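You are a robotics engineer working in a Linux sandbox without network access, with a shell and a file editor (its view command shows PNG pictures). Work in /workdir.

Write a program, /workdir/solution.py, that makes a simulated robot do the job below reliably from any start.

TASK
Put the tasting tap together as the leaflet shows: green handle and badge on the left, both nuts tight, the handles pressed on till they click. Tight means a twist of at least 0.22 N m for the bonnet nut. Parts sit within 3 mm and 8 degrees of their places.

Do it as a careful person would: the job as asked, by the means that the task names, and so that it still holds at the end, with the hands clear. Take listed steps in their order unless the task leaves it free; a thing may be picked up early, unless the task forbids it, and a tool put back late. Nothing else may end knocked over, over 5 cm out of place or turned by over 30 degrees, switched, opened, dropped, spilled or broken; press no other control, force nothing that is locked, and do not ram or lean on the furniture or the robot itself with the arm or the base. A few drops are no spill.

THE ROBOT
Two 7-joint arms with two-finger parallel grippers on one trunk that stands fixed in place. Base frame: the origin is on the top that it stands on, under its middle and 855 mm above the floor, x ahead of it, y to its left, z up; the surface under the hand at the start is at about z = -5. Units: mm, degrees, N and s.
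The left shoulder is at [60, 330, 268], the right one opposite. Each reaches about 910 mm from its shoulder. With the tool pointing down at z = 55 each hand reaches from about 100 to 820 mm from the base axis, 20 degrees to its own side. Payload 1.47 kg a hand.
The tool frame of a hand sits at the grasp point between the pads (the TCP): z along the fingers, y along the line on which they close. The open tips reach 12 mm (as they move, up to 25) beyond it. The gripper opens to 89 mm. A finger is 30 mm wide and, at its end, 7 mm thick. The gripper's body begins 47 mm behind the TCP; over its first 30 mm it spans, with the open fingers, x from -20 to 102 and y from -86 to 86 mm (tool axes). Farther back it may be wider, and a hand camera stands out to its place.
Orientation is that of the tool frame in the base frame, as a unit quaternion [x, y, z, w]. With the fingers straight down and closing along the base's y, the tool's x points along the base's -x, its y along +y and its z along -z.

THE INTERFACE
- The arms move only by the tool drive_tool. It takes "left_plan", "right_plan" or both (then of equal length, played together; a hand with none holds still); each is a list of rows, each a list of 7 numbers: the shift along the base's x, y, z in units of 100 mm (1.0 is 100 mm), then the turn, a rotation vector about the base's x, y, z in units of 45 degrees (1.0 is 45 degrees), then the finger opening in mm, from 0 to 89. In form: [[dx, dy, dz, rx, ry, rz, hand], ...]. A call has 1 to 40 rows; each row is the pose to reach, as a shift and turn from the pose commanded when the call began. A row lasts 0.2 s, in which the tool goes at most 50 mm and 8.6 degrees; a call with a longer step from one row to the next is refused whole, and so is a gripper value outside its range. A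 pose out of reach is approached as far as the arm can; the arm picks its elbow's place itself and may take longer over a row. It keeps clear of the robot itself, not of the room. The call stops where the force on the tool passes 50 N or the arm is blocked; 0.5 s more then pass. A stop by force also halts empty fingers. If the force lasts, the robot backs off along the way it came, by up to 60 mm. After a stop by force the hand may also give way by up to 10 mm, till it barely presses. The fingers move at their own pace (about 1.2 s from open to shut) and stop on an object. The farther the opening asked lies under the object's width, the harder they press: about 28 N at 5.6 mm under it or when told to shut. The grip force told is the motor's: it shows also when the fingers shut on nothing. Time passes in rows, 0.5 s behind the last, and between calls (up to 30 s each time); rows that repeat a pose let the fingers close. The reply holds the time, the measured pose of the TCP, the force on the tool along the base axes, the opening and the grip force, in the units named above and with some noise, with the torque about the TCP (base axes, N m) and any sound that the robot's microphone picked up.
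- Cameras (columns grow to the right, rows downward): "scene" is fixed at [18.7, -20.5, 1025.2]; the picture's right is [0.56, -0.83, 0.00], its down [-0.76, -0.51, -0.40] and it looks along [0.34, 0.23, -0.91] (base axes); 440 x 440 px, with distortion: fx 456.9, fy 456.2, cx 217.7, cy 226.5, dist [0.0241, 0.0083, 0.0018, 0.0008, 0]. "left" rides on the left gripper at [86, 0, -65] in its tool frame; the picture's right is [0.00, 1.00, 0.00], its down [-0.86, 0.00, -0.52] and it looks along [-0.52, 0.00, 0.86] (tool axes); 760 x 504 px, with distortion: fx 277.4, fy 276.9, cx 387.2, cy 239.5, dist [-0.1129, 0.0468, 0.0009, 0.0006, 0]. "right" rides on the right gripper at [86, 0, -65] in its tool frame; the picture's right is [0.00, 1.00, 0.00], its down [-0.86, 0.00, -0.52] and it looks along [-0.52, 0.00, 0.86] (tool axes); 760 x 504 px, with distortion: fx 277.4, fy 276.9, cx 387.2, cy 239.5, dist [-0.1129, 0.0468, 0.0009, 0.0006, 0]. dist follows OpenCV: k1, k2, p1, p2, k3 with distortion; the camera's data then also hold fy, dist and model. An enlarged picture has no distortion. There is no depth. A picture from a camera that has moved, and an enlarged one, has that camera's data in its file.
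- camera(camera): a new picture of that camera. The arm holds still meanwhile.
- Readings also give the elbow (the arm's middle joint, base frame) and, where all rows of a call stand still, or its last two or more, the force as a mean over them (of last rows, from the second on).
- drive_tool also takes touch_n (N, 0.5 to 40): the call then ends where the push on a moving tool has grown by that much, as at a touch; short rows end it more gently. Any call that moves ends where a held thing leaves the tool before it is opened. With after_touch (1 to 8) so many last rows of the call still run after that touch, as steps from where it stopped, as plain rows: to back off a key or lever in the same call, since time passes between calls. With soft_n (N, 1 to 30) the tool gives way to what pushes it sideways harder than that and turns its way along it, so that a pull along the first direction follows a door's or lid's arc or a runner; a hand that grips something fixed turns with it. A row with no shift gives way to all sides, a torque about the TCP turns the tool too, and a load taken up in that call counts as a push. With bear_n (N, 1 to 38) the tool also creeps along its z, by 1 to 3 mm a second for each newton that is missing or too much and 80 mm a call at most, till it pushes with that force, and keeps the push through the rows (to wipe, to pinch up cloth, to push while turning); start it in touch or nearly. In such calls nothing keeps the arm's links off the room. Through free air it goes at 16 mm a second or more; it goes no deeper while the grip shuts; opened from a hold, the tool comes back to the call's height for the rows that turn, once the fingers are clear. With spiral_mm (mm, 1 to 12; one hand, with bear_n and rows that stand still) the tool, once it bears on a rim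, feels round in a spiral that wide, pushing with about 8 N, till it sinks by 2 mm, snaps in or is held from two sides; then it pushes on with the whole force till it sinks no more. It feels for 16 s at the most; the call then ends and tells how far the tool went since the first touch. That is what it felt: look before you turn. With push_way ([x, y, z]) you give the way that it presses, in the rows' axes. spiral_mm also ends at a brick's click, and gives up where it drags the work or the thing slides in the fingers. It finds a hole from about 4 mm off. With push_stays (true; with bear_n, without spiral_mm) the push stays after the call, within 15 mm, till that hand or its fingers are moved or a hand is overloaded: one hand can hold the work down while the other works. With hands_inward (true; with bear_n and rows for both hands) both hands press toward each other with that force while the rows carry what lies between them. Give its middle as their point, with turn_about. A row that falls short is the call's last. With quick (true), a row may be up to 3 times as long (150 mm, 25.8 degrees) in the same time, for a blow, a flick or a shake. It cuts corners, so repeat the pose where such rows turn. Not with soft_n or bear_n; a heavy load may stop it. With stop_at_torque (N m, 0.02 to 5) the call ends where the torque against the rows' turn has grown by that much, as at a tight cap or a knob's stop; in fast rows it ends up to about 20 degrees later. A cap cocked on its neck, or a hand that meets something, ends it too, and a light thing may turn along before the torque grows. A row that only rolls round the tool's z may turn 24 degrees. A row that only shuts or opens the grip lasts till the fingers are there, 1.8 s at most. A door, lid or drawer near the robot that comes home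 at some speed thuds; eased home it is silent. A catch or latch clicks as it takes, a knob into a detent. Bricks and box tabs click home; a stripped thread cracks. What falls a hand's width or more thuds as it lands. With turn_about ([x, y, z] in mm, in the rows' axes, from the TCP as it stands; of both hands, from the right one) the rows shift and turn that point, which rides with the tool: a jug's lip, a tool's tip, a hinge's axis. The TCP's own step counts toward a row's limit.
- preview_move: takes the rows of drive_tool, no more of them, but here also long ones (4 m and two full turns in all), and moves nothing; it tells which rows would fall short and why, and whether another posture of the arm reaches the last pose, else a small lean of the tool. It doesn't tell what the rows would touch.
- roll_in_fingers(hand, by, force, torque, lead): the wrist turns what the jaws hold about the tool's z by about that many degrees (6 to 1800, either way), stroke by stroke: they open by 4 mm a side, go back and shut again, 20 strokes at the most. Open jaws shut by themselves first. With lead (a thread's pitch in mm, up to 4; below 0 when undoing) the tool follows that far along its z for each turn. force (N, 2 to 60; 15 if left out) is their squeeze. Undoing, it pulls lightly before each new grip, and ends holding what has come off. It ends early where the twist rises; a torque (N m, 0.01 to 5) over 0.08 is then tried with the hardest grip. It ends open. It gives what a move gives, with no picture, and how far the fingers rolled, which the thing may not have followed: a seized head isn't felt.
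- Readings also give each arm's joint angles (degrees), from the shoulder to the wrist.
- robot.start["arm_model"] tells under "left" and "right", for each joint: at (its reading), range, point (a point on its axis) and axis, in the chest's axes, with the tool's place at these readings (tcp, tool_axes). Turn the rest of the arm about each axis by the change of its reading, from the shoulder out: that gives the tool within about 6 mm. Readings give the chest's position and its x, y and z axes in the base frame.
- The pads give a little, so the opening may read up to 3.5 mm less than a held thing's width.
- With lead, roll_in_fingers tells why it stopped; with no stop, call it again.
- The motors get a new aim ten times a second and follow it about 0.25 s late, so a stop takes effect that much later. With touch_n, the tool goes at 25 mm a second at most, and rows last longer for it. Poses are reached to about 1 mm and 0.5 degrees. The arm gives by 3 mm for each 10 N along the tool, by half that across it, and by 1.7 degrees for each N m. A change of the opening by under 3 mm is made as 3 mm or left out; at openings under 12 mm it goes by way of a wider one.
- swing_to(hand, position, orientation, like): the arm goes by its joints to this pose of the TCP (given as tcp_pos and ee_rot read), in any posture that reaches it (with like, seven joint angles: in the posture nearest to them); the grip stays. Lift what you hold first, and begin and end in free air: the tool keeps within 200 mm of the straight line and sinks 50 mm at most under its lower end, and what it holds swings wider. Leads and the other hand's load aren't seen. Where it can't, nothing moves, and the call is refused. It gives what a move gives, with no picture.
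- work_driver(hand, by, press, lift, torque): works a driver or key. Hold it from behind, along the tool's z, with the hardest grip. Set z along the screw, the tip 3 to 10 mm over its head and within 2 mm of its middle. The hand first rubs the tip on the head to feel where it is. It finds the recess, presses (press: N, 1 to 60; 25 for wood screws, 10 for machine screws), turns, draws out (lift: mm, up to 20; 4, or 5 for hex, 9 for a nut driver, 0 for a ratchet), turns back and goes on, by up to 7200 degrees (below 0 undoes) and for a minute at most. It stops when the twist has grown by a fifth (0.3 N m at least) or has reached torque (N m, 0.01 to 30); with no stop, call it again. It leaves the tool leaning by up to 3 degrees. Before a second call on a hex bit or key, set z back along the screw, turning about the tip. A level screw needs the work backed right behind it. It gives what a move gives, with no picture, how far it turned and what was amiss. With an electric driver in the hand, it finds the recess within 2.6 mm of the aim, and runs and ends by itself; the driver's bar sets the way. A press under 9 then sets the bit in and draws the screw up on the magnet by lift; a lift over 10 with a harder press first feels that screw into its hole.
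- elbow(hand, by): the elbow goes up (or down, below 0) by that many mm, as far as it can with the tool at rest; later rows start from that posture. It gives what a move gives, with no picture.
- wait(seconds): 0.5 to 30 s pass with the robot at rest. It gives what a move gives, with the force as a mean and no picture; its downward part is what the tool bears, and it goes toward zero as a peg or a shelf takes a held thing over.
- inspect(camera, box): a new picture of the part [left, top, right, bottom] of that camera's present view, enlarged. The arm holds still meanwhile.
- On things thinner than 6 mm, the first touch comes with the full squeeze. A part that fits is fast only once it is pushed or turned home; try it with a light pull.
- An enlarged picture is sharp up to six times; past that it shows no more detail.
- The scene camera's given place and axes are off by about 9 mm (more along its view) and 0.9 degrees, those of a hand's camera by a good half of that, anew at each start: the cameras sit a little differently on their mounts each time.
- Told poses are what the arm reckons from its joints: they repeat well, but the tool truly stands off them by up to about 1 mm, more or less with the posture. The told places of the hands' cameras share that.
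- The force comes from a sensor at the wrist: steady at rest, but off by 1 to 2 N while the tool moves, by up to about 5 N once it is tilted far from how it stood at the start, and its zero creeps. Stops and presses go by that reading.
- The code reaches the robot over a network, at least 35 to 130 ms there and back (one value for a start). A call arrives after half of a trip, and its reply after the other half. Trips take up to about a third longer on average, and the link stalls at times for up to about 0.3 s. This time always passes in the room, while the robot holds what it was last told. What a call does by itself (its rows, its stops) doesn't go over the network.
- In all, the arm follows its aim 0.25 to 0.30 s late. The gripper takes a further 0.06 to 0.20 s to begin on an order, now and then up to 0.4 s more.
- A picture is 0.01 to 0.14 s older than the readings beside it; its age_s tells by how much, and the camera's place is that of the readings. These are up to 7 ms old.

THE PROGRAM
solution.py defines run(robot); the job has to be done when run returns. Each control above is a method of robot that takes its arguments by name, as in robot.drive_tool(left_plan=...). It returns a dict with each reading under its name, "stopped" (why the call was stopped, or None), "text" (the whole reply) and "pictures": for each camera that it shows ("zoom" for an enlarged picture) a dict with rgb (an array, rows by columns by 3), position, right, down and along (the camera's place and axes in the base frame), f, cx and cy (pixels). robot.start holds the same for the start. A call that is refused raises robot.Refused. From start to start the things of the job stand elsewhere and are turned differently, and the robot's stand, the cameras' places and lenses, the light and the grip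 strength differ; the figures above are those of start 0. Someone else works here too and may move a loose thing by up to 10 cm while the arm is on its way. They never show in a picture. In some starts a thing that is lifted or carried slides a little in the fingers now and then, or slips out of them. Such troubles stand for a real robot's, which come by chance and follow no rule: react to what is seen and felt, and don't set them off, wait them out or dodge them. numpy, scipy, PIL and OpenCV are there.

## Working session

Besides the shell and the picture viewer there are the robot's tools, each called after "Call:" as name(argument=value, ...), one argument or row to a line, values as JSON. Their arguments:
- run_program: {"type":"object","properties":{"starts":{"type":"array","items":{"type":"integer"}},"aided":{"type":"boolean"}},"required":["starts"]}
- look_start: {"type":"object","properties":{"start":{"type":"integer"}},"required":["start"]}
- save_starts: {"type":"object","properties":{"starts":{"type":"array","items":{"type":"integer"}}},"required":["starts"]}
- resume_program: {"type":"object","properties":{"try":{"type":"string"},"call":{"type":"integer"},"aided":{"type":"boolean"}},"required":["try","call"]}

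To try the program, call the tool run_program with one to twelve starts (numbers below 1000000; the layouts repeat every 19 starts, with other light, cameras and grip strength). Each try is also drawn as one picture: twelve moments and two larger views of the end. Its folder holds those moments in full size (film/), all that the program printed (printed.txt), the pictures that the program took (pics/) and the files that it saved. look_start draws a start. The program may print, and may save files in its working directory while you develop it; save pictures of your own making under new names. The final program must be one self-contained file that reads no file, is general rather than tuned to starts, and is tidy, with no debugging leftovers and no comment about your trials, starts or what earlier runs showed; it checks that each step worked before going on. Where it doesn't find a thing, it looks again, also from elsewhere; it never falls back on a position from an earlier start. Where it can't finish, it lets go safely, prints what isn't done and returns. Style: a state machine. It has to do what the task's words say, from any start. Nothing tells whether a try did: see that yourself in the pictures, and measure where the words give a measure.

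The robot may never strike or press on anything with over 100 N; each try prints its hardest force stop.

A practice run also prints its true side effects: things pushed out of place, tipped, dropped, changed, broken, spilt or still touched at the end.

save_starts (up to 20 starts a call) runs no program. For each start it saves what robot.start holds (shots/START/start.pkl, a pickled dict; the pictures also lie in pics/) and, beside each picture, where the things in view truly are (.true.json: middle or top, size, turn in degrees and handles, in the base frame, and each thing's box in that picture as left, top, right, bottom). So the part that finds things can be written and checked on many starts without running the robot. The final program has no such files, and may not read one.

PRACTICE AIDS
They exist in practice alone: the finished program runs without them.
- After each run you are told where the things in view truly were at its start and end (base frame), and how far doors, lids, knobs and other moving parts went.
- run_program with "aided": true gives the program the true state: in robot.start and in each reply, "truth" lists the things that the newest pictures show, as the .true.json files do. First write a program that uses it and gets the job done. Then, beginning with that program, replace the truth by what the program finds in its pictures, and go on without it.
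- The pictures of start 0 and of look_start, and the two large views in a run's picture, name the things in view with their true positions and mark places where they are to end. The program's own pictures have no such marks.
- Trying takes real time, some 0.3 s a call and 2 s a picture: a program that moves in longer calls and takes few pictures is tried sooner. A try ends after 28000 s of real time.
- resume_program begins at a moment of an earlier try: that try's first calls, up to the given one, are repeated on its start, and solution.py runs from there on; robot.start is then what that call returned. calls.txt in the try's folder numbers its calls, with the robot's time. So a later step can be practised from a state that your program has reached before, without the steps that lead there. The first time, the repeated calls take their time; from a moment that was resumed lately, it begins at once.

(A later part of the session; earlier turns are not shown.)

```bash
cd /workdir && cat src/p6_job.py
```

```text
# ---------------------------------------------------------------- the job

LOOKOUTS = [(20, 265, 90), (30, 200, 10), (-40, 110, 165)]      # x, y and the camera's heading; mirrored for the right arm


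class State(Enum):
    SURVEY = auto()
    CALIBRATE = auto()
    FIND = auto()
    APPROACH = auto()
    GRASP = auto()
    CARRY = auto()
    INSERT = auto()
    CHECK = auto()
    TIGHTEN = auto()
    PRESS = auto()
    SET_DOWN = auto()
    RECOVER = auto()
    FINISH = auto()
    DONE = auto()


class Job:
    """The state machine. Each state is a method that returns the next state; any trouble leads to RECOVER."""
    PATIENCE = 12       # troubles in one step after which the job is given up

    def __init__(self, robot):
        self.robot = robot
        self.arms = {side: Arm(robot, side) for side in ("right", "left")}
        self.arm = self.arms["right"]       # the arm at work
        self.todo, self.done, self.loose = leaflet(), [], []
        self.first_views = {}               # what each calibrated arm saw from its lookouts before anything was moved
        self.take = self.grip = None        # how the part in work is taken, and the tool's pose in its frame
        self.holding = False
        self.begin_step()

    def begin_step(self):
        self.troubles, self.offered, self.fastened = 0, False, False

    def run(self):
        state = State.SURVEY
        while state is not State.DONE:
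            try:
                state = getattr(self, state.name.lower())()
            except (Trouble, self.robot.Refused) as trouble:
                print(f"{state.name}: {trouble}")
                self.troubles += 1
                state = State.RECOVER
            if state is not State.DONE and self.troubles > self.PATIENCE + 4 * (state in (State.RECOVER, State.SET_DOWN)):
                state = State.FINISH

    # What the states share

    @property
    def step(self):
        return self.todo[0]

    def other(self, arm):
        return self.arms["left" if arm.side == "right" else "right"]

    def assembly(self, arm, but=None):
        """Balls that cover what sits on top of the tower, but for that on one tap."""
        balls = [moved(step.seat, step.shape.balls) for step in self.done if step.shape is not GRID and (but is None or step.tap != but)]
        return moved(arm.tower, np.concatenate(balls + [moved(TAPS[side] @ shift(z=COLLAR_Z), COLLAR.balls) for side in TAPS if side != but]))

    def planner(self, part=None, tap=None, arm=None):
        """A planner that avoids everything but the given part with its holder, and what is on the given tap."""
        arm = arm or self.arm
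        holders = moved(arm.tower, HOLDER_BALLS)
        if part is not None and angle(part.pose[:3, 2], UP) < 10:
            holders = holders[np.linalg.norm(holders[:, :2] - part.pose[:2, 3], axis=1) > 6]
        loose = [other.balls for other in self.loose if other is not part]
        return Planner(arm, self.other(arm), np.concatenate([holders, self.assembly(arm, tap), *loose]), self.troubles)

    def look_out(self, index):
        """Takes the arm at work to one of the places from which it sees its half of the board. It parks at the first."""
        arm, (x, y, spin) = self.arm, LOOKOUTS[index]
        pose = arm.tower @ shift(x, arm.sign * y - 15, 400) @ turn(z=arm.sign * spin) @ turn(x=180)
        if np.linalg.norm(step_between(arm.tool, pose)) > 3:
            self.planner().go([[pose]], arm.opening)

    def use(self, arm):
        if arm is not self.arm:
            self.look_out(0)
            self.arm = arm

    def ways_to_take(self, arm, parts):
        """The ways in which an arm can take one of the parts to its seat, and those in which it can only move it."""
        step, direct, others = self.step, [], []
        for room, part in product((20, 9), parts):
            if not direct or direct[0].cost > 7:
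                takes = self.planner(part, arm=arm).takes(part, step.handling, room)
                direct += self.planner(part, step.tap, arm).transfers(takes, arm.tower @ step.seat, step.handling)
                others += takes[:12:3]
                direct.sort(key=lambda take: take.cost)
        return direct, sorted(others, key=lambda take: take.cost)

    def load(self, grip):
        """Balls that cover the part, in the frame of the tool that holds it."""
        return moved(inv(grip), self.step.shape.balls)

    def measure_grip(self):
        """Finds how the part sits in the fingers."""
        arm = self.arm
        arm.settle()
        fit = arm.measure(self.step.shape, arm.tool @ inv(self.grip), (0.5, 0.4, 0.5, 0.2, 0.2, 0.2), (3, 0.5, 4, 1, 1.5, 1),
                          (5, 1, 6, 4, 12, 4), pivot=arm.tool @ shift(z=18))
        if fit.edges < 0.45 or arm.width < 3:
            raise Trouble(f"the {self.step.name} isn't seen in the fingers")
        self.grip = inv(fit.pose) @ arm.tool

    def measure_seat(self):
        """The seat's pose, as the camera sees it from where the hand is."""
        seat = self.arm.tower @ self.step.seat
        if self.step.landmark is not None:
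            shape, height = self.step.landmark
            fit = self.arm.measure(shape, seat @ shift(z=height), (0.8, 0.8, 0.15, 0, 0, 0))
            if fit.edges > 0.5 and np.linalg.norm(place(fit.pose) - along(seat, height)) < 2.5:
                return fit.pose @ shift(z=-height)
        return seat

    def feel_in(self, goal, enough):
        """Lowers the held part gently till the tool is at goal, giving way to what guides it. Tells whether it got there."""
        arm, idle, aside = self.arm, self.arm.force, np.zeros(3)
        for _ in range(4):
            before = arm.tool[2, 3]
            arm.line(shift(*aside) @ shift(z=-1.5) @ goal, 2, touch=5)
            if arm.tool[2, 3] - goal[2, 3] < enough or arm.tool[2, 3] > before - 0.5:
                break
            aside += 0.2 * (arm.force - idle) * [1, 1, 0]
        if arm.tool[2, 3] - goal[2, 3] > enough and self.troubles and not self.step.handling.squeeze:
            arm.bear(10, spiral_mm=3)
        return arm.tool[2, 3] - goal[2, 3] < enough

    def let_go(self, way_out):
        self.arm.grip(min(self.arm.width + 14, 89))
        self.holding = False
        for pose in way_out:
            self.arm.line(pose, 15)

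    def resting_places(self):
        """Where the held part could be put for a new grip: its free holders, and the roomiest spots of the board."""
        arm, shape, balls = self.arm, self.step.shape, self.planner().balls
        places = [Part(shape, arm.tower @ shift(*spot), Search.IN_HOLDER) for spot in HOLDERS.get(shape, ()) if shape.middle > TALL]
        places = [part for part in places if all(ball_gap(part.balls, other.balls) > 0 for other in self.loose)]
        spots = np.array(list(product(range(-120, 101, 20), arm.sign * np.arange(140, 301, 20), [0])))
        for (tilt, height, _), way in product([rest for rest in shape.rests if rest[1] < TALL and rest[0] < 100], range(0, 360, 30)):
            poses = twist(np.c_[spots + [0, 0, height], 0 * spots]) @ shape.resting(tilt, way)
            outline = apply(poses, shape.extent)
            flat = (within(outline, BOARD, -15) & ~within(outline, BASE, 5) & (outline[..., 0] < RAIL - 5)).all(1)
            room = np.where(flat, ball_gap(moved(arm.tower @ poses, shape.balls), balls), 0)
            places += [Part(shape, arm.tower @ poses[i], Search.LYING) for i in np.argsort(-np.minimum(room, 45) - spots[:, 0] / 50)[:9:4]
                       if room[i] > 6]
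        return places

    # The states

    def survey(self):
        """Finds the board, and takes both hands to its ends."""
        views = [View(self.robot.camera(camera="scene")["pictures"]["scene"])] + [arm.camera() for arm in self.arms.values()]
        tower, score = find_board(views)
        if score < 0.15:
            self.arm.line(shift(x=-20) @ self.arm.aim @ turn(z=10))
            raise Trouble("the work board isn't seen")
        for self.arm in self.arms.values():
            self.arm.tower, self.arm.opening = tower, 40.0
            beyond = max(self.arm.sign * (inv(tower) @ self.arm.tool)[1, 3] - 240, 0)
            self.arm.line(shift(*(-self.arm.sign * beyond * tower[:3, 1])) @ self.arm.aim)
            self.look_out(0)
        tower, _ = find_board(views[1:] + [arm.camera() for arm in self.arms.values()])
        for arm in self.arms.values():
            arm.tower = tower
        self.first_views = {}
        return State.CALIBRATE

    def calibrate(self):
        """Measures the tower and the camera's mount and looks round, with one arm after the other."""
        self.use(next(arm for arm in self.arms.values() if arm not in self.first_views))
        arm, calibration = self.arm, Calibration(self.arm)
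        for spin, roll, pitch in ((170, 0, 0), (100, -35, 0), (10, -10, -25), (60, 20, -10), (140, -10, -30), (50, -20, 20), (90, 0, 0)):
            poses = [[arm.tower @ shift(-30, 0, 192) @ turn(arm.sign * roll * share, pitch * share) @ turn(z=arm.sign * spin + more)
                      @ turn(x=180) @ shift(z=-95)] for share in (1, 0.7, 0.4, 0) for more in (0, -15, 15)]
            self.planner().go(poses, arm.opening, np.repeat([0, 2, 4, 6], 3))
            calibration.look()
            if len(calibration.looks) >= 5 and calibration.error < 2:
                break
        else:
            raise Trouble(f"the {arm.side} camera doesn't see the taps well")
        views = {}
        for index in reversed(range(len(LOOKOUTS))):
            self.look_out(index)
            views[index] = arm.camera()
        self.first_views[arm] = views
        return State.FIND if len(self.first_views) == 2 else State.CALIBRATE

    def find(self):
        """Looks for all loose parts, from one lookout after the other till the wanted one is among them."""
        wanted, shapes = self.step.shape, [step.shape for step in self.todo]
        first = self.arms["left" if wanted in LEFT_PARTS else "right"]
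        for index, arm in product(np.roll(range(len(LOOKOUTS)), -(self.troubles // 3)), (first, self.other(first))):
            self.use(arm)
            self.look_out(index)
            search = Search(arm, arm.camera(), self.first_views[arm][index], np.r_[moved(arm.tower, np.r_[TOWER, BOTTLES]), self.assembly(arm)])
            for shape in sorted(dict.fromkeys(shapes), key=lambda shape: PLAINNESS.index(shape.colour)):
                if shape is wanted or (shape in LEFT_PARTS) == (arm.side == "left"):
                    remembered = [part for part in self.loose if part.shape is shape and shape is not wanted]
                    self.loose = [part for part in self.loose if part.shape is not shape]
                    self.loose += distinct(search.parts(shape, shapes.count(shape)) + remembered)[:shapes.count(shape)]
            if any(part.shape is wanted for part in self.loose):
                return State.APPROACH
        self.offered = True
        raise Trouble(f"the {self.step.name} isn't found")

    def approach(self):
        """Takes the open hand over a part, with a grip that suits the seat or else one that gets the part elsewhere."""
        parts, spare = [part for part in self.loose if part.shape is self.step.shape], []
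        sign = np.sign(np.mean([(inv(self.arm.tower) @ part.pose)[1, 3] for part in parts]))
        for arm in sorted(self.arms.values(), key=lambda arm: -sign * arm.sign) + [None]:
            takes, others = self.ways_to_take(arm, parts) if arm else (spare, [])
            spare = spare + others
            for take in takes[:12]:
                if arm is None or self.planner(take.part, arm=arm).route(take.q, take.then, take.hold.width, self.load(take.grip)):
                    self.use(take.arm)
                    self.arm.grip(take.opening)
                    if self.planner().travel(take.q):
                        self.take = take
                        return State.GRASP
        raise Trouble(f"the {self.step.name} is out of reach")

    def grasp(self):
        """Measures the part from close by and once more on the way down, takes it and lifts it."""
        step, arm, take, part = self.step, self.arm, self.take, self.take.part
        for stage in (1, 3):
            fit, planned = arm.measure(part.shape, part.pose, (*part.sigma[:3], 0.1, 0.1, 0.1), part.sigma), part.pose
            if not fit.good:
                raise Trouble(f"the {step.name} is no longer where it was")
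            part.pose, way = fit.pose, way_down(fit.pose @ take.grip)
            if np.linalg.norm(step_between(planned @ take.grip, way[-1])) > 7:
                self.troubles += 1
                return State.APPROACH
            arm.line(way[stage], 4, touch=5)
            if np.linalg.norm(place(arm.tool) - place(way[stage])) > 3:
                raise Trouble(f"something is in the way of the {step.name}")
        arm.grip(step.handling.squeeze)
        if not 0.6 * take.hold.width < arm.width < take.hold.width + 5:
            self.let_go(way[:1])
            raise Trouble(f"the fingers missed the {step.name}")
        self.holding, self.grip = True, inv(fit.pose) @ arm.tool
        self.loose.remove(part)
        if arm.line(way[1], 6) or arm.line(way[0]):
            raise Trouble(f"the {step.name} didn't come along")
        return State.CARRY

    def carry(self):
        """Takes the part to the start of its way in, if the grip allows that."""
        step, arm = self.step, self.arm
        self.measure_grip()
        grips = step.handling.alike(self.grip)
        paths = np.array([way_in(arm.tower @ step.seat, step.handling, grip) for grip in grips])
        choices = self.planner(tap=step.tap).choices(paths, [arm.width + 14]) if self.take.hold.seats else []
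        for _, index, q in sorted(choices, key=lambda choice: choice[0] + apart(arm.q, choice[2]))[:12]:
            self.grip = grips[index]
            if self.planner().travel(q, self.load(self.grip)):
                return State.INSERT
        self.troubles += 1
        return State.SET_DOWN

    def insert(self):
        """Lines the part up with its seat by sight, feels it in and lets go."""
        step, arm, handling = self.step, self.arm, self.step.handling
        self.offered, arm.sounds = True, ""
        seat = self.measure_seat()
        self.measure_grip()
        way = [seat @ shift(*mark) @ self.grip for mark in handling.way_in]
        if any(arm.line(pose, 4, touch=5) for pose in way):
            raise Trouble(f"the {step.name} met something on its way in")
        if not self.feel_in(seat @ shift(z=handling.proud) @ self.grip, handling.enough):
            raise Trouble(f"the {step.name} doesn't go in")
        self.let_go(way[::-1])
        return State.CHECK

    def check(self):
        """Looks whether the part is on its seat, if need be from other sides too, and whether it is still to be fastened."""
        step, arm, proud = self.step, self.arm, self.step.handling.proud
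        seat = arm.tower @ step.seat
        for spin in (None, 170, 90):
            if spin is not None:
                over = arm.tower @ shift(step.seat[0, 3], step.seat[1, 3], max(step.seat[2, 3] + 150, 310))
                self.planner().go([[over @ turn(z=arm.sign * spin + more) @ turn(x=180)] for more in (0, -20, 20)], arm.opening)
            fit = arm.measure(step.shown, seat @ shift(z=0 if self.fastened else proud), (1, 1, 1, 1, 1, 2), (1, 1, 5, 2, 2, 2))
            x, y, height = apply(inv(seat) @ fit.pose, [step.shown.middle * UP])[0] - step.shown.middle * UP
            if fit.good and np.hypot(x, y) < 3 and -3 < height < proud + 3 and angle(fit.pose[:3, 2], UP) < 8:
                break
        else:
            self.offered = self.fastened = False
            raise Trouble(f"the {step.name} isn't on its seat")
        if proud and not (self.fastened and height < 3):
            self.troubles += self.fastened
            return State.TIGHTEN if step.shape is NUT else State.PRESS
        self.done.append(self.todo.pop(0))
        self.begin_step()
        return State.FIND if self.todo else State.FINISH

    def tighten(self):
        """Screws the nut down till the wrist feels the torque."""
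        arm = self.arm
        arm.grip(52)
        nut = arm.tower @ self.step.seat @ shift(z=self.step.handling.proud)
        above, *_, hold = self.planner(tap=self.step.tap).go(
            [[nut @ turn(z=spin + roll) @ shift(z=z) @ turn(x=180) for z, roll in ((95, 0), (28, -65), (28, 65), (28, 0))]
             for spin in ALL_ROUND], arm.opening)
        fit = arm.measure(NUT, nut, (0.7, 0.7, 0.3, 0, 0, 0), (0.7, 0.7, 4, 0, 0, 0))
        if not fit.good or arm.line(fit.pose @ inv(nut) @ hold, 5, touch=6):
            raise Trouble(f"the fingers don't get round the {self.step.name}")
        for _ in range(4):
            stopped = arm.read(self.robot.roll_in_fingers(hand=arm.side, by=1260, force=15, torque=NUT_TORQUE, lead=THREAD_PITCH))
            if stopped or arm.tool[2, 3] < hold[2, 3] - 12:
                break
        arm.aim, arm.opening = arm.tool, arm.width
        arm.lift(above[2, 3] - arm.tool[2, 3])
        if "torque asked for" not in str(stopped):
            raise Trouble(f"the {self.step.name} didn't come tight ({stopped})")
        self.fastened = True
        return State.CHECK

    def press(self):
        """Presses the handle down with the shut fingers, harder and harder till it clicks."""
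        arm = self.arm
        top = arm.tower @ self.step.seat @ shift(z=85 + fingertip(0))
        arm.lift(40)
        above, touch = self.planner(tap=self.step.tap).go(
            [[top @ turn(z=spin) @ shift(z=z) @ turn(x=180) for z in (30, -5)] for spin in ALL_ROUND], arm.opening)
        arm.grip(0)
        arm.line(touch, 2, touch=4)
        for force in (22, 30, 38, 38):
            arm.bear(force)
            arm.drive([(0, 0, -0.5 * min(self.troubles, 4), 0, 0, 0)] * 2)
            if "snap" in arm.sounds or "click" in arm.sounds:
                self.fastened = True
                break
        arm.lift(55)
        arm.aim = arm.tool
        arm.grip(40)
        if not self.fastened:
            raise Trouble(f"the {self.step.name} didn't click")
        return State.CHECK

    def set_down(self):
        """Puts the part down, if possible where it can be taken with a grip that suits its seat."""
        arm, options = self.arm, []
        for rest in self.resting_places():
            grips = self.step.handling.alike(self.grip)
            slopes = angle((rest.pose @ grips)[:, :3, 2], -UP)
            grips = grips[slopes < slopes.min() + 3][:None if rest.sigma == Search.IN_HOLDER else 1]
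            paths = np.array([way_down(shift(z=drop) @ rest.pose @ grip) for drop in (0, 4, 10) for grip in grips])
            choices = self.planner(rest).choices(paths, [arm.width, min(arm.width + 14, 89)], np.repeat([0, 2, 5], len(grips)))
            options += [(cost + apart(arm.q, q) + angle(rest.pose[:3, 2], UP) / 60, rest, paths[i], q) for cost, i, q in choices[:1]]
        options.sort(key=lambda option: option[0])
        useful = (option for option in options[:24:2] if self.ways_to_take(arm, [option[1]])[0])
        for _, rest, way, q in chain(useful, options[:8]):
            if self.planner().travel(q, self.load(self.grip)):
                if not self.feel_in(way[-1], 4 if rest.sigma == Search.IN_HOLDER else 15):
                    raise Trouble(f"the {self.step.name} can't be put down here")
                self.let_go(way[:1])
                return State.FIND
        raise Trouble(f"there is no place to put the {self.step.name} down")

    def recover(self):
        """Backs off, and goes on from what the hand holds."""
        arm, squeeze = self.arm, self.step.handling.squeeze
        arm.aim = arm.tool
        if len(self.first_views) < 2:
            return State.SURVEY
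        self.planner(self.take and self.take.part, self.step.tap).back_off()
        self.holding = self.holding and arm.width > max(squeeze + 0.3, 2)
        if self.holding:
            return State.SET_DOWN if self.troubles % 4 == 0 or self.troubles >= self.PATIENCE else State.CARRY
        arm.grip(max(arm.opening, 40))
        return State.CHECK if self.offered else State.FIND

    def finish(self):
        """Takes the hands clear and tells what is left."""
        try:
            self.look_out(0)
        except (Trouble, self.robot.Refused) as trouble:
            print(f"FINISH: {trouble}")
        print("Not done: " + ", ".join(step.name for step in self.todo) if self.todo else "The tap is assembled.")
        return State.DONE


def run(robot):
    Job(robot).run()
```

```bash
cd /workdir && cat dev/fake.py dev/fakeall.sh dev/shim.py dev/pt.py dev/sub.py
```

```text
"""Kinematic stand-in for the robot: tests the state machine and the planner without pictures. usage: fake.py starts"""
import os; os.environ['OMP_NUM_THREADS']='1'
exec(open('/workdir/dev/pt.py').read().split("def park(a)")[0])
exec(open('/workdir/dev/shim.py').read())
class Fake:
    class Refused(Exception): pass
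    def __init__(s,n,P=None,T=None):
        s.start=pickle.load(open(f'/workdir/shots/{n}/start.pkl','rb')); s.T=tower(n) if T is None else T; s.P=P or truth_parts(n); s.t=0
        s.A={h:Arm(s,h) for h in('left','right')}; s.held={}
        for a in s.A.values(): setq(a,a.q)
    def reply(s,**k):
        o=dict(stopped=None,text='',time_s=s.t); o.update(k)
        for h,a in s.A.items():
            if h in s.held: p,g=s.held[h]; p[1]=a.tool@g
            o.update({h+'_tcp_pos':place(a.tool),h+'_ee_rot':Rotation.from_matrix(a.tool[:3,:3]).as_quat(),h+'_joint angles':a.q,h+'_ft_force':[0,0,0],h+'_width':a.width})
        return o
    def drive_tool(s,left_plan=None,right_plan=None,touch_n=None,bear_n=None,**k):
        h='left' if left_plan else 'right'; a=s.A[h]; rows=np.array(left_plan or right_plan); assert len(rows)<=40; m0=a.tool
        d=np.diff(np.r_[np.zeros((1,7)),rows],axis=0); assert np.linalg.norm(d[:,:3],axis=1).max()<=.5 and np.linalg.norm(d[:,3:6],axis=1).max()*45<=8.6
        for r in rows:
            q=a.chain.follow(a.q[None],stepped(m0,r[:6]*[100,100,100,45,45,45]),rounds=5)[0]; s.t+=.2
            if np.isnan(q).any() or (a.chain.slack(q)<-4 and q[3]>45): print('   LIMIT',D.state,D.job.step.name,a.q); break
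            setq(a,q)
        s.t+=.5; w=rows[-1,6]
        if h in s.held and w>a.width:
            p=s.held.pop(h)[0]; m=s.T@D.job.step.seat@shift(z=D.job.step.handling.proud)
            if np.linalg.norm(place(m)-place(p[1]))<4: p[1]=m
        if h not in s.held:
            for p in s.P:
                pw=D.job.take.hold.width if D.job.take else 0
                if w<pw<a.width and ball_gap(np.r_[along(a.tool,fingertip(pw)-4),0][None],moved(p[1],p[0].balls))<9 and p[0] is D.job.step.shape: s.held[h]=p,inv(a.tool)@p[1]; w=pw; break
            a.width=w
        return s.reply(**({'heard':'snap'} if bear_n else {}))
    def swing_to(s,hand,position,orientation,like):
        a=s.A[hand]; s.t+=1+np.abs(like-a.q).max()/50; setq(a,np.array(like)); return s.reply()
    def roll_in_fingers(s,hand,**k):
        p=min((p for p in s.P if p[0] is NUT),key=lambda p:np.linalg.norm(place(p[1])-place(s.A[hand].tool))); p[1][2,3]=s.T[2,3]+182; s.t+=100
        return s.reply(stopped='the twist at the wrist rose to the torque asked for')
    def wait(s,seconds): s.t+=seconds; return s.reply()
    def camera(s,camera):
        p=dict(s.start['pictures'][camera])
        if camera in s.A: p.update(zip(('right','down','along','position'),(s.A[camera].tool@CAM)[:3].T))
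        return dict(pictures={camera:p,'zoom':p})
    def inspect(s,camera,box): return s.camera(camera)
def truth_parts(n):
    if os.path.exists('/workdir/dev/poses.pkl'):
        P=[p for p in parts(n%19) if p[0] is not NUT and p[0] not in HANDLES.values()]
        P=[[a,tower(n)@inv(tower(n%19))@b] for a,b in P]
        return P+[[NUT if k=='NUT' else HANDLES[k[7:]],tower(n)@m] for k,m in pickle.load(open('/workdir/dev/poses.pkl','rb'))[n%19]]
    return parts(n)
def _fit(self):
    g=self.pose(np.zeros(6)); sh=LEVER if self.shape is STEM else self.shape
    c={COLLARS:[R.T@Calibration.BETWEEN],COLLAR:[R.T@t@shift(z=COLLAR_Z) for t in TAPS.values()],SLOT:[R.T@t for t in SLOTS.values()]}.get(sh) or [p[1] for p in R.P if p[0] is sh]
    m=min(c,key=lambda m:np.linalg.norm(place(m)-place(g))); m=m@turn(z=heading((inv(m)@g)[:3,0]))
    seen=self.view.shows(apply(m,self.shape.extent)).mean()
    if seen<.35: print('   HIDDEN',D.state,D.job.step.name,_name(self.shape),round(seen,2))
    ok=float(np.linalg.norm(place(m)-place(g))<25); return Fit(m if ok else g,ok,ok,0)
def _init(self,view,shape,guess,sigma,pivot=None): self.view,self.shape,self.sigma,self.pivot,self.rest=view,shape,np.array(sigma,float),EYE,guess
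Fitter.__init__=_init
find_board=lambda v:(R.T,.5)
Search.__init__=lambda s,arm,view,before,known:setattr(s,'arm',arm)
Search.parts=lambda s,shape,count:[Part(shape,p[1],Search.LYING) for p in R.P if p[0] is shape and (inv(R.T)@p[1])[1,3]*s.arm.sign>80 and p[1][2,3]<100]
_run=run
def one(n,**k):
    global R
    R=Fake(n,**k); os.makedirs(f'/tmp/fake/{n}',exist_ok=True); os.chdir(f'/tmp/fake/{n}'); print(n,end=': ',flush=True); _run(R); print('   robot %.0f s, cpu %.0f s, calls %d'%(R.t,time.process_time(),D.n),flush=True)
if __name__=='__main__': one(int(sys.argv[1]))
cd /workdir/dev; echo "$@" | tr ' ' '\n' | xargs -P2 -I{} sh -c 'python fake.py {} > /tmp/fake_{}.txt 2>&1'; for s in "$@"; do uniq /tmp/fake_$s.txt | tail -12 | cut -c1-200 | tr '\n' '|' | sed 's/   */ /g;s/The tap is assembled./OK/'; echo; done


# ================= DEV SHIM
import pickle, time, traceback
np.set_printoptions(precision=1, suppress=True, linewidth=220)
class _D: pass
D = _D(); D.n = 0; D.t = 0.0; D.events = []; D.truth = []; D.job = None; D.f = None
def log(*a):
    if D.f is None: D.f = open('log.txt', 'w')
    print(f'[{D.n} {D.t:.0f}s]', *a, file=D.f, flush=True)
def _name(sh):
    for k, v in globals().items():
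        if v is sh: return k
        if k in ('HANDLES', 'BADGES'):
            for c, s in v.items():
                if s is sh: return k[:-1] + '_' + c
    return '?'
def _rel(m, arm=None):
    r = inv((arm or D.job.arm).tower) @ m
    return f'({r[0,3]:.1f},{r[1,3]:.1f},{r[2,3]:.1f} tilt {angle(r[:3,2],UP):.1f}@{heading(r[:3,2]):.0f} x@{heading(r[:3,0]):.0f})'
class _Proxy:
    def __init__(s, r): s._r = r; s.start = r.start; s.Refused = r.Refused
    def __getattr__(s, k):
        f = getattr(s._r, k)
        def g(**kw):
            try: o = f(**kw)
            except s.Refused as e:
                log('REFUSED', k, str(e)[:300]); raise
            D.n += 1; D.t = o.get('time_s', D.t)
            for p in (o.get('pictures') or {}).values(): p['n'] = D.n; p['side'] = kw.get('camera')
            if o.get('truth') and o.get('pictures'): D.truth = o['truth']; D.events.append(('truth', D.n, o['truth']))
            if 'left_tcp_pos' in o and (k != 'wait' or o.get('heard')):
                h = kw.get('hand') or ('left' if 'left_plan' in kw else 'right'); a = D.job.arms[h]
                m = twist([*o[h + '_tcp_pos'], *Rotation.from_quat(o[h + '_ee_rot']).as_rotvec(degrees=True)])
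                extra = [l for l in o['text'].split('\n') if not l.startswith(('left', 'right', 'chest', 'time', 'truth')) and l.strip()]
                opts = {x: y for x, y in kw.items() if x not in ('left_plan', 'right_plan', 'hand', 'position', 'orientation', 'like')}
                log('   ', k[:5], h[0], _rel(m @ turn(x=180), a), 'q', np.rint(o[h + '_joint angles']).astype(int), 'F', np.array(o[h + '_ft_force']), 'w', o[h + '_width'], opts or '',
                    ('dq %.0f' % np.abs(np.array(kw['like']) - o[h + '_joint angles']).max()) if 'like' in kw else '', ' | '.join(extra)[:400])
            return o
        return g
_fit = Fitter.fit
def _logged_fit(self):
    r = _fit(self); v = self.view; guess = self.pose(np.zeros(6)); a = D.job.arms.get(v.picture.get('side'), D.job.arm)
    D.events.append(('fit', v.picture.get('n'), dict(shape=_name(self.shape), guess=guess, sigma=self.sigma, pivot=self.pivot, pose=r.pose, edges=r.edges, colour=r.colour, state=D.state,
        tool=v.tool, width=v.width, mount=inv(v.told) @ v.pose, tower=a.tower, side=a.side, cam={k: x for k, x in v.picture.items() if k != 'rgb'})))
    log('  fit', _name(self.shape), _rel(r.pose, a), 'moved', place(inv(a.tower) @ r.pose) - place(inv(a.tower) @ guess), f'e{r.edges:.2f} c{r.colour:.2f} s{r.score:.2f}')
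    return r
Fitter.fit = _logged_fit
def _wrap_state(name):
    f = getattr(Job, name)
    def g(self):
        D.state = name; c = time.process_time()
        log('STATE', name, self.todo[0].name if self.todo else '')
        try: return f(self)
        except Exception as e:
            log('TROUBLE', name, self.todo[0].name if self.todo else '', repr(e)); raise
        finally:
            if time.process_time() - c > 4: log('  cpu %.0f' % (time.process_time() - c))
    setattr(Job, name, g)
def _save():
    D.events.append(('end', D.n, {h: dict(mount=a.mount, tower=a.tower) for h, a in D.job.arms.items()}))
    pickle.dump(D.events, open('events.pkl', 'wb'))
def run(robot):
    for s in State:
        if hasattr(Job, s.name.lower()): _wrap_state(s.name.lower())
    D.events.append(('truth', 0, robot.start.get('truth'))); D.state = ''; t0 = time.time()
    D.job = Job(_Proxy(robot))
    try: D.job.run()
    except Exception:
        log(traceback.format_exc()); raise
    finally:
        for h, a in D.job.arms.items(): log(h, 'mount', step_between(EYE, a.mount).round(2).tolist(), 'tower', step_between(EYE, a.tower).round(2).tolist())
        log('END real %.0f cpu %.0f' % (time.time() - t0, time.process_time())); _save()
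exec(open('/workdir/dev/vt.py').read())
import time
class FakeRobot:
    def __init__(s,n): s.start=pickle.load(open(f'/workdir/shots/{n}/start.pkl','rb'))
def setq(arm,q): arm.q=q; arm.tool=arm.aim=arm.chain.forward(q[None])[0][0]
HD={1:(196,),2:(132,241),3:(-12,),5:(187,),7:(155,-72),8:(-84,-62),9:(197,206),10:(123,-85),11:(111,),15:(196,100),17:(156,),18:(31,)}
def parts(n):
    T=tower(n); out=[]
    for t in layout(n)[2]:
        c=np.array(t['centre']); p=apply(inv(T),[c])[0]
        if t['name']=='bonnet nut':
            d=(-1,0) if p[0]<-140 else (0,-1); R=turn(z=heading(T[:3,0])+heading(np.array(d)))@turn(y=t['tilt']); out.append([NUT,shift(*c)@R@shift(z=-10)])
        if t['name']=='tap handle': out.append([HANDLES['white' if p[1]>-190 else 'green'],shift(*c)@turn(z=heading(T[:3,0])+(HD[n][int(p[1]>-190)] if t['tilt']>20 else 0))@turn(y=t['tilt'])@shift(z=-42)])
    for sh,p in((GRID,(90,225,0)),(LEVER,(-10,190,0)),(LEVER,(-10,280,0)),(RING,(-95,190,12)),(RING,(-95,280,12)),(BADGES['green'],(90,-255,0)),(BADGES['white'],(90,-170,0))): out.append([sh,T@shift(*p)])
    return out
def park(a): return [[a.tower@shift(20,250 if a.sign>0 else -280,400)@turn(z=90*a.sign)@turn(x=180)]]
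def test(n):
    r=FakeRobot(n); A={h:Arm(r,h) for h in('left','right')}; T=tower(n); P=parts(n); done=[]; o=f'{n}:'; t0=time.time()
    for a in A.values(): a.tower=T
    oth=lambda a:A['right' if a.side=='left' else 'left']
    hold=moved(T,np.array([(-10,190,8,16),(-10,280,8,16),(-95,190,8,10),(-95,280,8,10),(90,-255,8,15),(90,-170,8,15),(-10,-255,18,6),(-10,-170,18,6),(-10,-255,8,6),(-10,-170,8,6)],float))
    balls=lambda ex=None,tap=0: np.concatenate([hold if ex is None or ex[1][2,2]<.9 else hold[np.linalg.norm(hold[:,:2]-place(ex[1])[:2],axis=1)>12]]+[moved(p[1],p[0].balls) for p in P if p is not ex]+[moved(T@s.seat,s.shape.balls) for s in done if s.tap!=tap]+[moved(T@TAPS[k]@shift(z=COLLAR_Z),COLLAR.balls) for k in TAPS if k!=tap])
    def gopark(a):
        pl=Planner(a,oth(a),balls()); ch=sorted(pl.choices(np.array(park(a)),[60]),key=lambda c:c[0]+apart(a.q,c[2]))
        for c in ch[:8]:
            if pl.route(a.q,c[2],60) is not None: setq(a,c[2]); return ''
        return ' NOPARK'+a.side
    a=A['left']; over=apply(inv(T),[place(a.tool)])[0,1]-250
    for k in range(int(max(over,0)/10)): setq(a,a.chain.follow(a.q[None],shift(*(-10*T[:3,1]))@a.tool)[0])
    for a in A.values(): o+=gopark(a)
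    for st in leaflet():
        c=[p for p in P if p[0] is st.shape]
        if not c: o+=' (none)'; continue
        p=c[0]; a=A['left' if apply(inv(T),[place(p[1])])[0,1]>0 else 'right']
        if st.name=='left bonnet nut': o+=gopark(A['left'])
        tk=Planner(a,oth(a),balls(p)); pu=Planner(a,oth(a),balls(p,st.tap or 0)); ok=None; w=st.handling.width+20
        tr=transfers(tk,pu,p[1],T@st.seat,st.handling,w)
        if not tr or tr[0].cost>8: w-=11; tr=transfers(tk,pu,p[1],T@st.seat,st.handling,w); o+=' -'
        for k,t in enumerate(tr[:10]):
            r1=tk.route(a.q,t.take_q,w); r2=r1 and tk.route(t.take_q,t.put_q,st.handling.width,moved(inv(t.take_grip),st.shape.balls))
            if r2: ok=t; break
        if ok: o+=f' {st.name.split()[-1][0]}[{t.cost:.1f} t{angle(t.take_grip[:3,2],-UP):.0f}{"F" if flipped(t.take_q) else ""}{"*"*k}{"v"*(len(r1)+len(r2)-4)}]'; setq(a,t.put_q)
        else: o+=f' {st.name.upper()}({len(tr)})'
        P=[x for x in P if x is not p]; done.append(st)
    print(o+gopark(A['right']),round(time.time()-t0),'s',flush=True)
if __name__=='__main__':
    for n in map(int,sys.argv[1:]): test(n)
def sub(f,a,b,n=1):
    f=f if f.startswith('/') else '/workdir/src/'+f
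    s=open(f).read(); assert s.count(a)>=1,('missing',f,a); assert n==0 or s.count(a)==n,('count',s.count(a),a); open(f,'w').write(s.replace(a,b))
```

```bash
cd /workdir && cat dev/vt.py dev/ev.py dev/lc.sh dev/lg.sh; time sh dev/fakeall.sh 13 14
```

```text
import sys,pickle,glob; sys.path[:0]=['/workdir/dev','/workdir']
from mont import mont
from kin import layout
for f in sorted(glob.glob('/workdir/src/p*.py')): exec(compile(open(f).read(),f,'exec'))
np.set_printoptions(precision=2,suppress=True,linewidth=200)
def tower(s):
    T,yaw,_=layout(s); return shift(*T)@turn(z=yaw)
CAM=EYE.copy(); CAM[:3]=np.array([[0,1,0],[-.8557,0,-.5174],[-.5174,0,.8557],[86,0,-65]]).T
def oldview(run,n,w=89,m=np.zeros(6)):
    wide=View(pickle.load(open(f'/workdir/runs/{run}/{n[:-1] if n[-1]=="z" else n.split("_")[0]}.pkl','rb')))
    return View(pickle.load(open(f'/workdir/runs/{run}/{n}.pkl','rb')),twist(m),wide.told@inv(CAM),w)
def draw(v,items,size=380,text=''):
    im=(np.clip(v.rgb/np.percentile(v.rgb,99.5),0,1)**.7*255).astype(np.uint8); U=[]; D=[]
    for sh,pose in items:
        F=Fitter(v,sh,pose,np.ones(6)); P,uv,n,_=F.outline(np.zeros(6))
        if len(P)==0: U.append(v.project([place(pose)])); continue
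        off,cl=F.nearest_edges(uv,n,2*F.grain); U.append(uv); D+=list(zip(uv,cl/(1+(off/F.grain)**4)))
    U=np.concatenate(U); c=(U.min(0)+U.max(0))/2; r=max((U.max(0)-U.min(0)).max()*.62,40); k=size/2/r
    M=np.array([[-k,0,size/2+k*c[0]],[0,-k,size/2+k*c[1]]]); im=cv2.warpAffine(im,M,(size,size),flags=cv2.INTER_CUBIC if k>1 else cv2.INTER_AREA)
    for u,a in D: cv2.circle(im,tuple(np.rint((M@np.r_[u,1])*16).astype(int).tolist()),16,(0,255,255) if a>.5 else (255,0,255),-1,cv2.LINE_AA,4)
    cv2.putText(im,text,(3,14),0,.45,(255,255,0),1,cv2.LINE_AA)
    return im
exec(open('/workdir/dev/vt.py').read())
import os
def rundir(s): return s if isinstance(s,str) and '/' in s else f'/workdir/runs/{s}' if isinstance(s,str) else sorted(glob.glob(f'/workdir/runs/*_start{s}'))[-1]
def events(s): return pickle.load(open(rundir(s)+'/events.pkl','rb'))
def SH(n): return HANDLES[n[7:]] if n.startswith('HANDLE_') else BADGES[n[6:]] if n.startswith('BADGE_') else globals()[n]
def picfile(s,n):
    r=rundir(s); calls=[int(l.split()[0]) for l in open(r+'/calls.txt') if 'inspect' in l or 'camera' in l]
    return sorted(glob.glob(r+'/pics/*.png'),key=lambda f:int(os.path.basename(f).split('_')[0]))[3+calls.index(n)]
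def eview(s,e,mount=None):
    d=e[2]; p=dict(d['cam']); p['rgb']=cv2.imread(picfile(s,e[1]))[...,::-1]
    return View(p,d['mount'] if mount is None else mount,d['tool'],d['width'])
def rel(T,m):
    r=inv(T)@m; return f'({r[0,3]:.1f},{r[1,3]:.1f},{r[2,3]:.1f} tilt {angle(r[:3,2],UP):.1f}@{heading(r[:3,2]):.0f})'
def showfits(s,ns,size=330,cols=5,refit=False):
    ims=[]
    for e in events(s):
        if e[0]=='fit' and (ns(e) if callable(ns) else e[1] in ns):
            d=e[2]; v=eview(s,e); f=Fitter(v,SH(d['shape']),d['guess'],d['sigma'],d['pivot']).fit() if refit else Fit(d['pose'],d['edges'],d['colour'],0)
            ims.append(draw(v,[(SH(d['shape']),f.pose)],size,f"{e[1]} {d['state']} {d['shape']} e{f.edges:.2f} c{f.colour:.2f}"))
    mont('/tmp/a.png',ims,min(cols,len(ims)),1,False)
def bestfit(s,n): return max((e for e in events(s) if e[0]=='fit' and e[1]==n),key=lambda e:e[2]['edges'])
def show(pairs,size=300,cols=6):
    if os.path.exists('/tmp/a.png'): os.remove('/tmp/a.png')
    ims=[]
    for s,n in pairs: e=bestfit(s,n); ims.append(draw(eview(s,e),[(SH(e[2]['shape']),e[2]['pose'])],size,f"{s} {n} e{e[2]['edges']:.2f}"))
    mont('/tmp/a.png',ims,min(cols,len(ims)),1,False)
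# lc.sh START FROMCALL TOCALL [width]: compact log by call numbers, without the finder's fits
f=$(ls -d /workdir/runs/*_start$1 | tail -1)/log.txt
awk -v a=$2 -v b=$3 '{n=substr($1,2)+0} /STATE/{st=$4} n>=a&&n<=b&&!(st=="find"&&$3=="fit"&&ENVIRON["FITS"]=="")' $f | sed -E 's/head pan, tilt: \[[^]]*\]//; s/stopped in row [0-9]+ \([a-z]* hand\): the force on the tool changed.*/TOUCH/; s/; the commanded pose is now the measured one//; s/ +/ /g; s/tilt /t/; s/ [0-9]+s\]/]/; s/\{.touch_n.: ([0-9]+)\}/T/; s/STATE //; s/\[ /[/g; s/ \]/]/g; s/ moved//; s/ F \[-?0\.[0-9]? -?0\.[0-9]? -?0\.[0-9]?\]//' | if [ -n "$Q" ]; then cat; else sed -E "s/ q \[[^]]*\]//"; fi | cut -c1-${4:-150}
# lg.sh START [sed range]: compact log of the newest run of that start
f=$(ls -d /workdir/runs/*_start$1 | tail -1)/log.txt
sed -n "${2:-1,\$}p" $f | sed -E 's/head pan, tilt: \[[^]]*\]//; s/ q \[[^]]*\]//; s/ x@-?[0-9]+//; s/stopped: (the )?force on the tool changed by as much.*/TOUCH/; s/ +/ /g; s/tilt /t/; s/ [0-9]+s\]/]/; s/.touch_n.: /T/' | cut -c1-${3:-150}
13: OK| robot 653 s, cpu 33 s, calls 413|
14: SET_DOWN: there is no place to put the drip grid down|OK| robot 655 s, cpu 42 s, calls 418|
real	0m42.662s
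user	1m11.223s
sys	0m3.497s
```

```bash
cd /workdir && grep -n -B25 -A12 TROUBLE /tmp/fake/14/log.txt | cut -c1-170 | head -60
```

```text
32-[56 78s]     swing l (30.0,185.0,400.0 tilt 0.0@96 x@10) q [ 27 -12   0 101   0  92  25] F [0 0 0] w 40.0  dq 0 
33-[59 81s]     swing l (20.0,250.0,400.0 tilt 0.0@166 x@90) q [ 18 -17   0 105   0  92  96] F [0 0 0] w 40.0  dq 0 
34-[61 82s] STATE find drip grid
35-[62 82s] STATE approach drip grid
36-[63 83s]     drive l (20.0,250.0,400.0 tilt 0.0@144 x@90) q [ 18 -17   0 105   0  92  96] F [0 0 0] w 28.0   
37-[64 84s]     swing l (59.0,192.3,192.2 tilt 15.8@44 x@132) q [ 60   3 -42 119  15  70 132] F [0 0 0] w 28.0  dq 0 
38-[65 86s]     swing l (57.0,197.9,122.4 tilt 11.8@37 x@155) q [ 82  12 -63 126  22  59 150] F [0 0 0] w 28.0  dq 0 
39-[66 87s]     swing l (67.0,225.0,108.8 tilt 0.0@-174 x@-180) q [103  22 -84 133  29  49 167] F [0 0 0] w 28.0  dq 0 
40-[66 87s] STATE grasp drip grid
41-[68 88s]   fit GRID (90.0,225.0,0.0 tilt 0.0@0 x@0) moved [0. 0. 0.] e1.00 c1.00 s1.00
42-[68 88s]   fit GRID (90.0,225.0,0.0 tilt 0.0@0 x@0) moved [0. 0. 0.] e1.00 c1.00 s1.00
43-[69 90s]     drive l (67.0,225.0,73.8 tilt 0.0@-156 x@180) q [ 94  24 -73 134  34  44 164] F [0 0 0] w 28.0 {'touch_n': 5}  
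44-[71 91s]   fit GRID (90.0,225.0,0.0 tilt 0.0@0 x@0) moved [0. 0. 0.] e1.00 c1.00 s1.00
45-[71 91s]   fit GRID (90.0,225.0,0.0 tilt 0.0@0 x@0) moved [0. 0. 0.] e1.00 c1.00 s1.00
46-[72 93s]     drive l (67.0,225.0,38.8 tilt 0.0@-151 x@180) q [ 86  28 -64 134  41  40 160] F [0 0 0] w 28.0 {'touch_n': 5}  
47-[73 94s]     drive l (67.0,225.0,38.8 tilt 0.0@-151 x@180) q [ 86  28 -64 134  41  40 160] F [0 0 0] w 8   
48-[74 95s]     drive l (67.0,225.0,38.8 tilt 0.0@-151 x@180) q [ 86  28 -64 134  41  40 160] F [0 0 0] w 8   
49-[75 96s]     drive l (67.0,225.0,73.8 tilt 0.0@-152 x@180) q [ 94  24 -73 134  34  44 164] F [0 0 0] w 8   
50-[76 97s]     drive l (67.0,225.0,108.8 tilt 0.0@-174 x@-180) q [102  20 -84 133  28  48 168] F [0 0 0] w 8   
51-[76 97s] STATE carry drip grid
52-[78 98s]   fit GRID (90.0,225.0,70.0 tilt 0.0@-175 x@0) moved [-0.  0.  0.] e1.00 c1.00 s1.00
53-[78 98s]   fit GRID (90.0,225.0,70.0 tilt 0.0@-175 x@0) moved [-0.  0.  0.] e1.00 c1.00 s1.00
54-[78 98s]   fit GRID (90.0,225.0,70.0 tilt 0.0@-175 x@0) moved [-0.  0.  0.] e1.00 c1.00 s1.00
55-[78 98s]   cpu 5
56-[78 98s] STATE set_down drip grid
57:[78 98s] TROUBLE set_down drip grid Trouble('there is no place to put the drip grid down')
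58-[78 98s]   cpu 6
59-[78 98s] STATE recover drip grid
60-[79 99s]     drive l (67.0,225.0,138.8 tilt 0.0@-176 x@-180) q [111  20 -93 131  25  53 170] F [0 0 0] w 8   
61-[79 99s] STATE carry drip grid
62-[81 99s]   fit GRID (90.0,225.0,100.0 tilt 0.0@-176 x@0) moved [0. 0. 0.] e1.00 c1.00 s1.00
63-[81 99s]   fit GRID (90.0,225.0,100.0 tilt 0.0@-176 x@0) moved [0. 0. 0.] e1.00 c1.00 s1.00
64-[81 99s]   fit GRID (90.0,225.0,100.0 tilt 0.0@-176 x@0) moved [0. 0. 0.] e1.00 c1.00 s1.00
65-[82 101s]     drive l (67.0,225.0,318.8 tilt 0.0@-179 x@180) q [ 126   24 -118  110   21   83  171] F [0 0 0] w 8   
66-[83 103s]     swing l (45.1,146.0,276.6 tilt 11.8@-7 x@90) q [114  15 -92 105  15  88  97] F [0 0 0] w 8  dq 0 
67-[84 106s]     swing l (5.0,72.6,294.6 tilt 15.7@-9 x@-1) q [103   5 -66 100   9  93  23] F [0 0 0] w 8  dq 0 
68-[85 110s]     swing l (-122.5,0.0,460.8 tilt 0.0@140 x@-180) q [  82  -14  -15   91   -4  103 -125] F [0 0 0] w 8  dq 0 
69-[86 112s]     drive l (-122.5,0.0,130.8 tilt 0.0@162 x@-180) q [  81  -11  -18  144   -5   46 -125] F [0 0 0] w 8   
```

```bash
cd /workdir && time sh dev/fakeall.sh 0 1 2 3 4 5 6 7 8 9 10 11 12 15 16 17 18
```

```text
 LIMIT recover green handle [ 61.4 42.8 34.1 22.1 -36.2 110.7 52.1]| LIMIT press green handle [ 61.4 42.8 34.1 22.1 -36.2 110.7 52.1]|PRESS: the right arm finds no way| LIMIT recover green handle [ 61.4 42.8 34.1 22.1 -36.2 110.7 52.1]| LIMIT press green handle [ 61.4 42.8 34.1 22.1 -36.2 110.7 52.1]|PRESS: the right arm finds no way| LIMIT recover green handle [ 61.4 42.8 34.1 22.1 -36.2 110.7 52.1]| LIMIT press green handle [ 61.4 42.8 34.1 22.1 -36.2 110.7 52.1]|PRESS: the right arm finds no way| LIMIT recover green handle [ 61.4 42.8 34.1 22.1 -36.2 110.7 52.1]|Not done: green handle, white handle| robot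 740 s, cpu 35 s, calls 515|
1: OK| robot 659 s, cpu 30 s, calls 418|
2: OK| robot 681 s, cpu 27 s, calls 421|
3: OK| robot 688 s, cpu 32 s, calls 440|
4: OK| robot 676 s, cpu 32 s, calls 431|
5: Not done: drip grid, left lever, right lever, left seal ring, right seal ring, left bonnet nut, right bonnet nut, green badge, white badge, green handle, white handle| robot 463 s, cpu 25 s, calls 339|
6: OK| robot 673 s, cpu 32 s, calls 436|
PRESS: the right arm finds no way| LIMIT recover green handle [-97.2 3.4 175. 117.2 54.3 -9.9 128.5]| HIDDEN check green handle HANDLE_green 0.0| LIMIT press green handle [-97.2 3.4 175. 117.2 54.3 -9.9 128.5]|PRESS: the right arm finds no way| LIMIT recover green handle [-97.2 3.4 175. 117.2 54.3 -9.9 128.5]| HIDDEN check green handle HANDLE_green 0.0| LIMIT press green handle [-97.2 3.4 175. 117.2 54.3 -9.9 128.5]|PRESS: the right arm finds no way| LIMIT recover green handle [-97.2 3.4 175. 117.2 54.3 -9.9 128.5]|Not done: green handle, white handle| robot 647 s, cpu 26 s, calls 437|
8: OK| robot 668 s, cpu 33 s, calls 418|
9: HIDDEN insert white handle NUT 0.0|OK| robot 726 s, cpu 36 s, calls 464|
10: OK| robot 669 s, cpu 33 s, calls 422|
11: OK| robot 679 s, cpu 34 s, calls 432|
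12: OK| robot 688 s, cpu 35 s, calls 436|
15: APPROACH: the green handle is out of reach|APPROACH: the green handle is out of reach|Not done: green handle, white handle| robot 644 s, cpu 35 s, calls 402|
16: OK| robot 675 s, cpu 35 s, calls 430|
17: OK| robot 680 s, cpu 36 s, calls 434|
18: HIDDEN insert green handle NUT 0.28|OK| robot 655 s, cpu 32 s, calls 417|
real	4m50.138s
user	8m47.920s
sys	0m19.324s
```

```bash
cd /workdir && f() { sed -E 's/ +/ /g; s/ F \[0 0 0\]//; s/tilt /t/; s/ [0-9]+s\]/]/; s/dq 0//; s/\{.touch_n.: 5\}//' | grep -v ' fit ' | cut -c1-130; }; echo ==0; grep -m1 -B32 TROUBLE /tmp/fake/0/log.txt | f; echo ==5; head -5 /tmp/fake_5.txt; grep -m1 -B14 TROUBLE /tmp/fake/5/log.txt | f; echo ==7; head -3 /tmp/fake_7.txt;  grep -m1 -B42 'TROUBLE' /tmp/fake/7/log.txt | f
```

```text
==0
[427] STATE grasp green handle
[430] drive r (-10.6,-253.7,111.7 t12.0@105 x@-75) q [ 44 -2 0 138 -14 50 126] w 46.5  
[433] drive r (-10.6,-253.7,76.7 t12.0@105 x@-75) q [ 44 3 0 140 -16 44 128] w 46.5  
[434] drive r (-10.6,-253.7,76.7 t12.0@105 x@-75) q [ 44 3 0 140 -16 44 128] w 26.5 
[435] drive r (-10.6,-253.7,76.7 t12.0@105 x@-75) q [ 44 3 0 140 -16 44 128] w 26.5 
[436] drive r (-10.6,-253.7,111.7 t12.0@105 x@-75) q [ 44 -2 0 138 -14 50 126] w 26.5 
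[437] drive r (-10.6,-253.7,146.7 t12.0@105 x@-75) q [ 45 -5 0 136 -13 56 124] w 26.5 
[437] STATE carry green handle
[440] drive r (-10.6,-253.7,236.7 t12.0@105 x@-75) q [ 45 -12 1 127 -11 71 121] w 26.5 
[441] swing r (-31.0,57.2,389.7 t12.0@-165 x@15) q [ 45 30 41 57 -30 93 59] w 26.5  
[442] drive r (-31.0,57.2,329.7 t12.0@-165 x@15) q [ 39 27 42 73 -28 81 61] w 26.5 
[442] STATE insert green handle
[446] drive r (-31.0,57.2,329.7 t12.0@-165 x@15) q [ 39 27 42 73 -28 81 61] w 26.5  
[447] drive r (-31.0,57.2,293.2 t12.0@-165 x@15) q [ 37 26 42 79 -28 75 63] w 26.5  
[448] drive r (-31.0,57.2,293.2 t12.0@-165 x@15) q [ 37 26 42 79 -28 75 63] w 40.5 
[449] drive r (-31.0,57.2,329.7 t12.0@-165 x@15) q [ 39 27 42 73 -28 81 61] w 40.5 
[449] STATE check green handle
[451] STATE press green handle
[452] drive r (-31.0,57.2,369.7 t12.0@-165 x@15) q [ 42 29 42 63 -29 89 60] w 40.5 
[452] TROUBLE press green handle Trouble('the right arm finds no way')
==5
5: Not done: drip grid, left lever, right lever, left seal ring, right seal ring, left bonnet nut, right bonnet nut, green badge, white badge, green handle, white handle
   robot 463 s, cpu 25 s, calls 339
==7
7:    HIDDEN insert green handle NUT 0.0
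PRESS: the right arm finds no way
   HIDDEN check green handle HANDLE_green 0.0
[340] drive r (60.0,-27.0,286.8 t0.0@-127 x@-90) q [ 45 33 20 63 -11 85 144] w 22.0 
[340] STATE check white badge
[342] STATE find green handle
[343] swing r (20.0,-280.0,400.0 t0.0@84 x@-90) q [ 39 -8 0 97 0 91 120] w 22.0  
[345] STATE approach green handle
[346] drive r (20.0,-280.0,400.0 t0.0@50 x@-90) q [ 39 -8 0 97 0 91 120] w 46.5 
[347] swing r (-55.0,-259.3,98.5 t14.0@155 x@-25) q [ 50 -7 2 150 -23 34 87] w 46.5  
[347] STATE grasp green handle
[350] drive r (-55.0,-259.3,63.5 t14.0@155 x@-25) q [ 49 -1 2 151 -29 27 92] w 46.5  
[353] drive r (-55.0,-259.3,28.5 t14.0@155 x@-25) q [ 48 6 1 150 -37 22 99] w 46.5  
[354] drive r (-55.0,-259.3,28.5 t14.0@155 x@-25) q [ 48 6 1 150 -37 22 99] w 26.5 
[355] drive r (-55.0,-259.3,28.5 t14.0@155 x@-25) q [ 48 6 1 150 -37 22 99] w 26.5 
[356] drive r (-55.0,-259.3,63.5 t14.0@155 x@-25) q [ 48 -1 2 151 -29 27 92] w 26.5 
[357] drive r (-55.0,-259.3,98.5 t14.0@155 x@-25) q [ 49 -7 3 150 -23 34 87] w 26.5 
[357] STATE carry green handle
[360] drive r (-55.0,-259.3,368.5 t14.0@155 x@-25) q [ 52 -23 3 119 -12 80 72] w 26.5 
[361] swing r (-47.0,-18.4,304.2 t34.8@-125 x@-55) q [ 27 -6 39 124 5 26 112] w 26.5  
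[362] swing r (-37.2,45.0,368.1 t72.0@-120 x@-120) q [ 3 10 75 130 23 -28 153] w 26.5  
[363] drive r (-37.2,45.0,338.1 t72.0@-120 x@-120) q [ 10 16 69 131 23 -34 149] w 26.5 
[363] STATE insert green handle
[367] drive r (-37.2,45.0,338.1 t72.0@-120 x@-120) q [ 10 16 69 131 23 -34 149] w 26.5  
[368] drive r (-37.2,45.0,301.6 t72.0@-120 x@-120) q [ 15 23 64 133 22 -41 146] w 26.5  
[369] drive r (-37.2,45.0,301.6 t72.0@-120 x@-120) q [ 15 23 64 133 22 -41 146] w 40.5 
[370] drive r (-37.2,45.0,338.1 t72.0@-120 x@-120) q [ 10 16 69 131 23 -34 149] w 40.5 
[370] STATE check green handle
[372] STATE press green handle
[373] drive r (-37.2,45.0,378.1 t72.0@-120 x@-120) q [ -1 8 77 130 21 -26 155] w 40.5 
[373] TROUBLE press green handle Trouble('the right arm finds no way')
```

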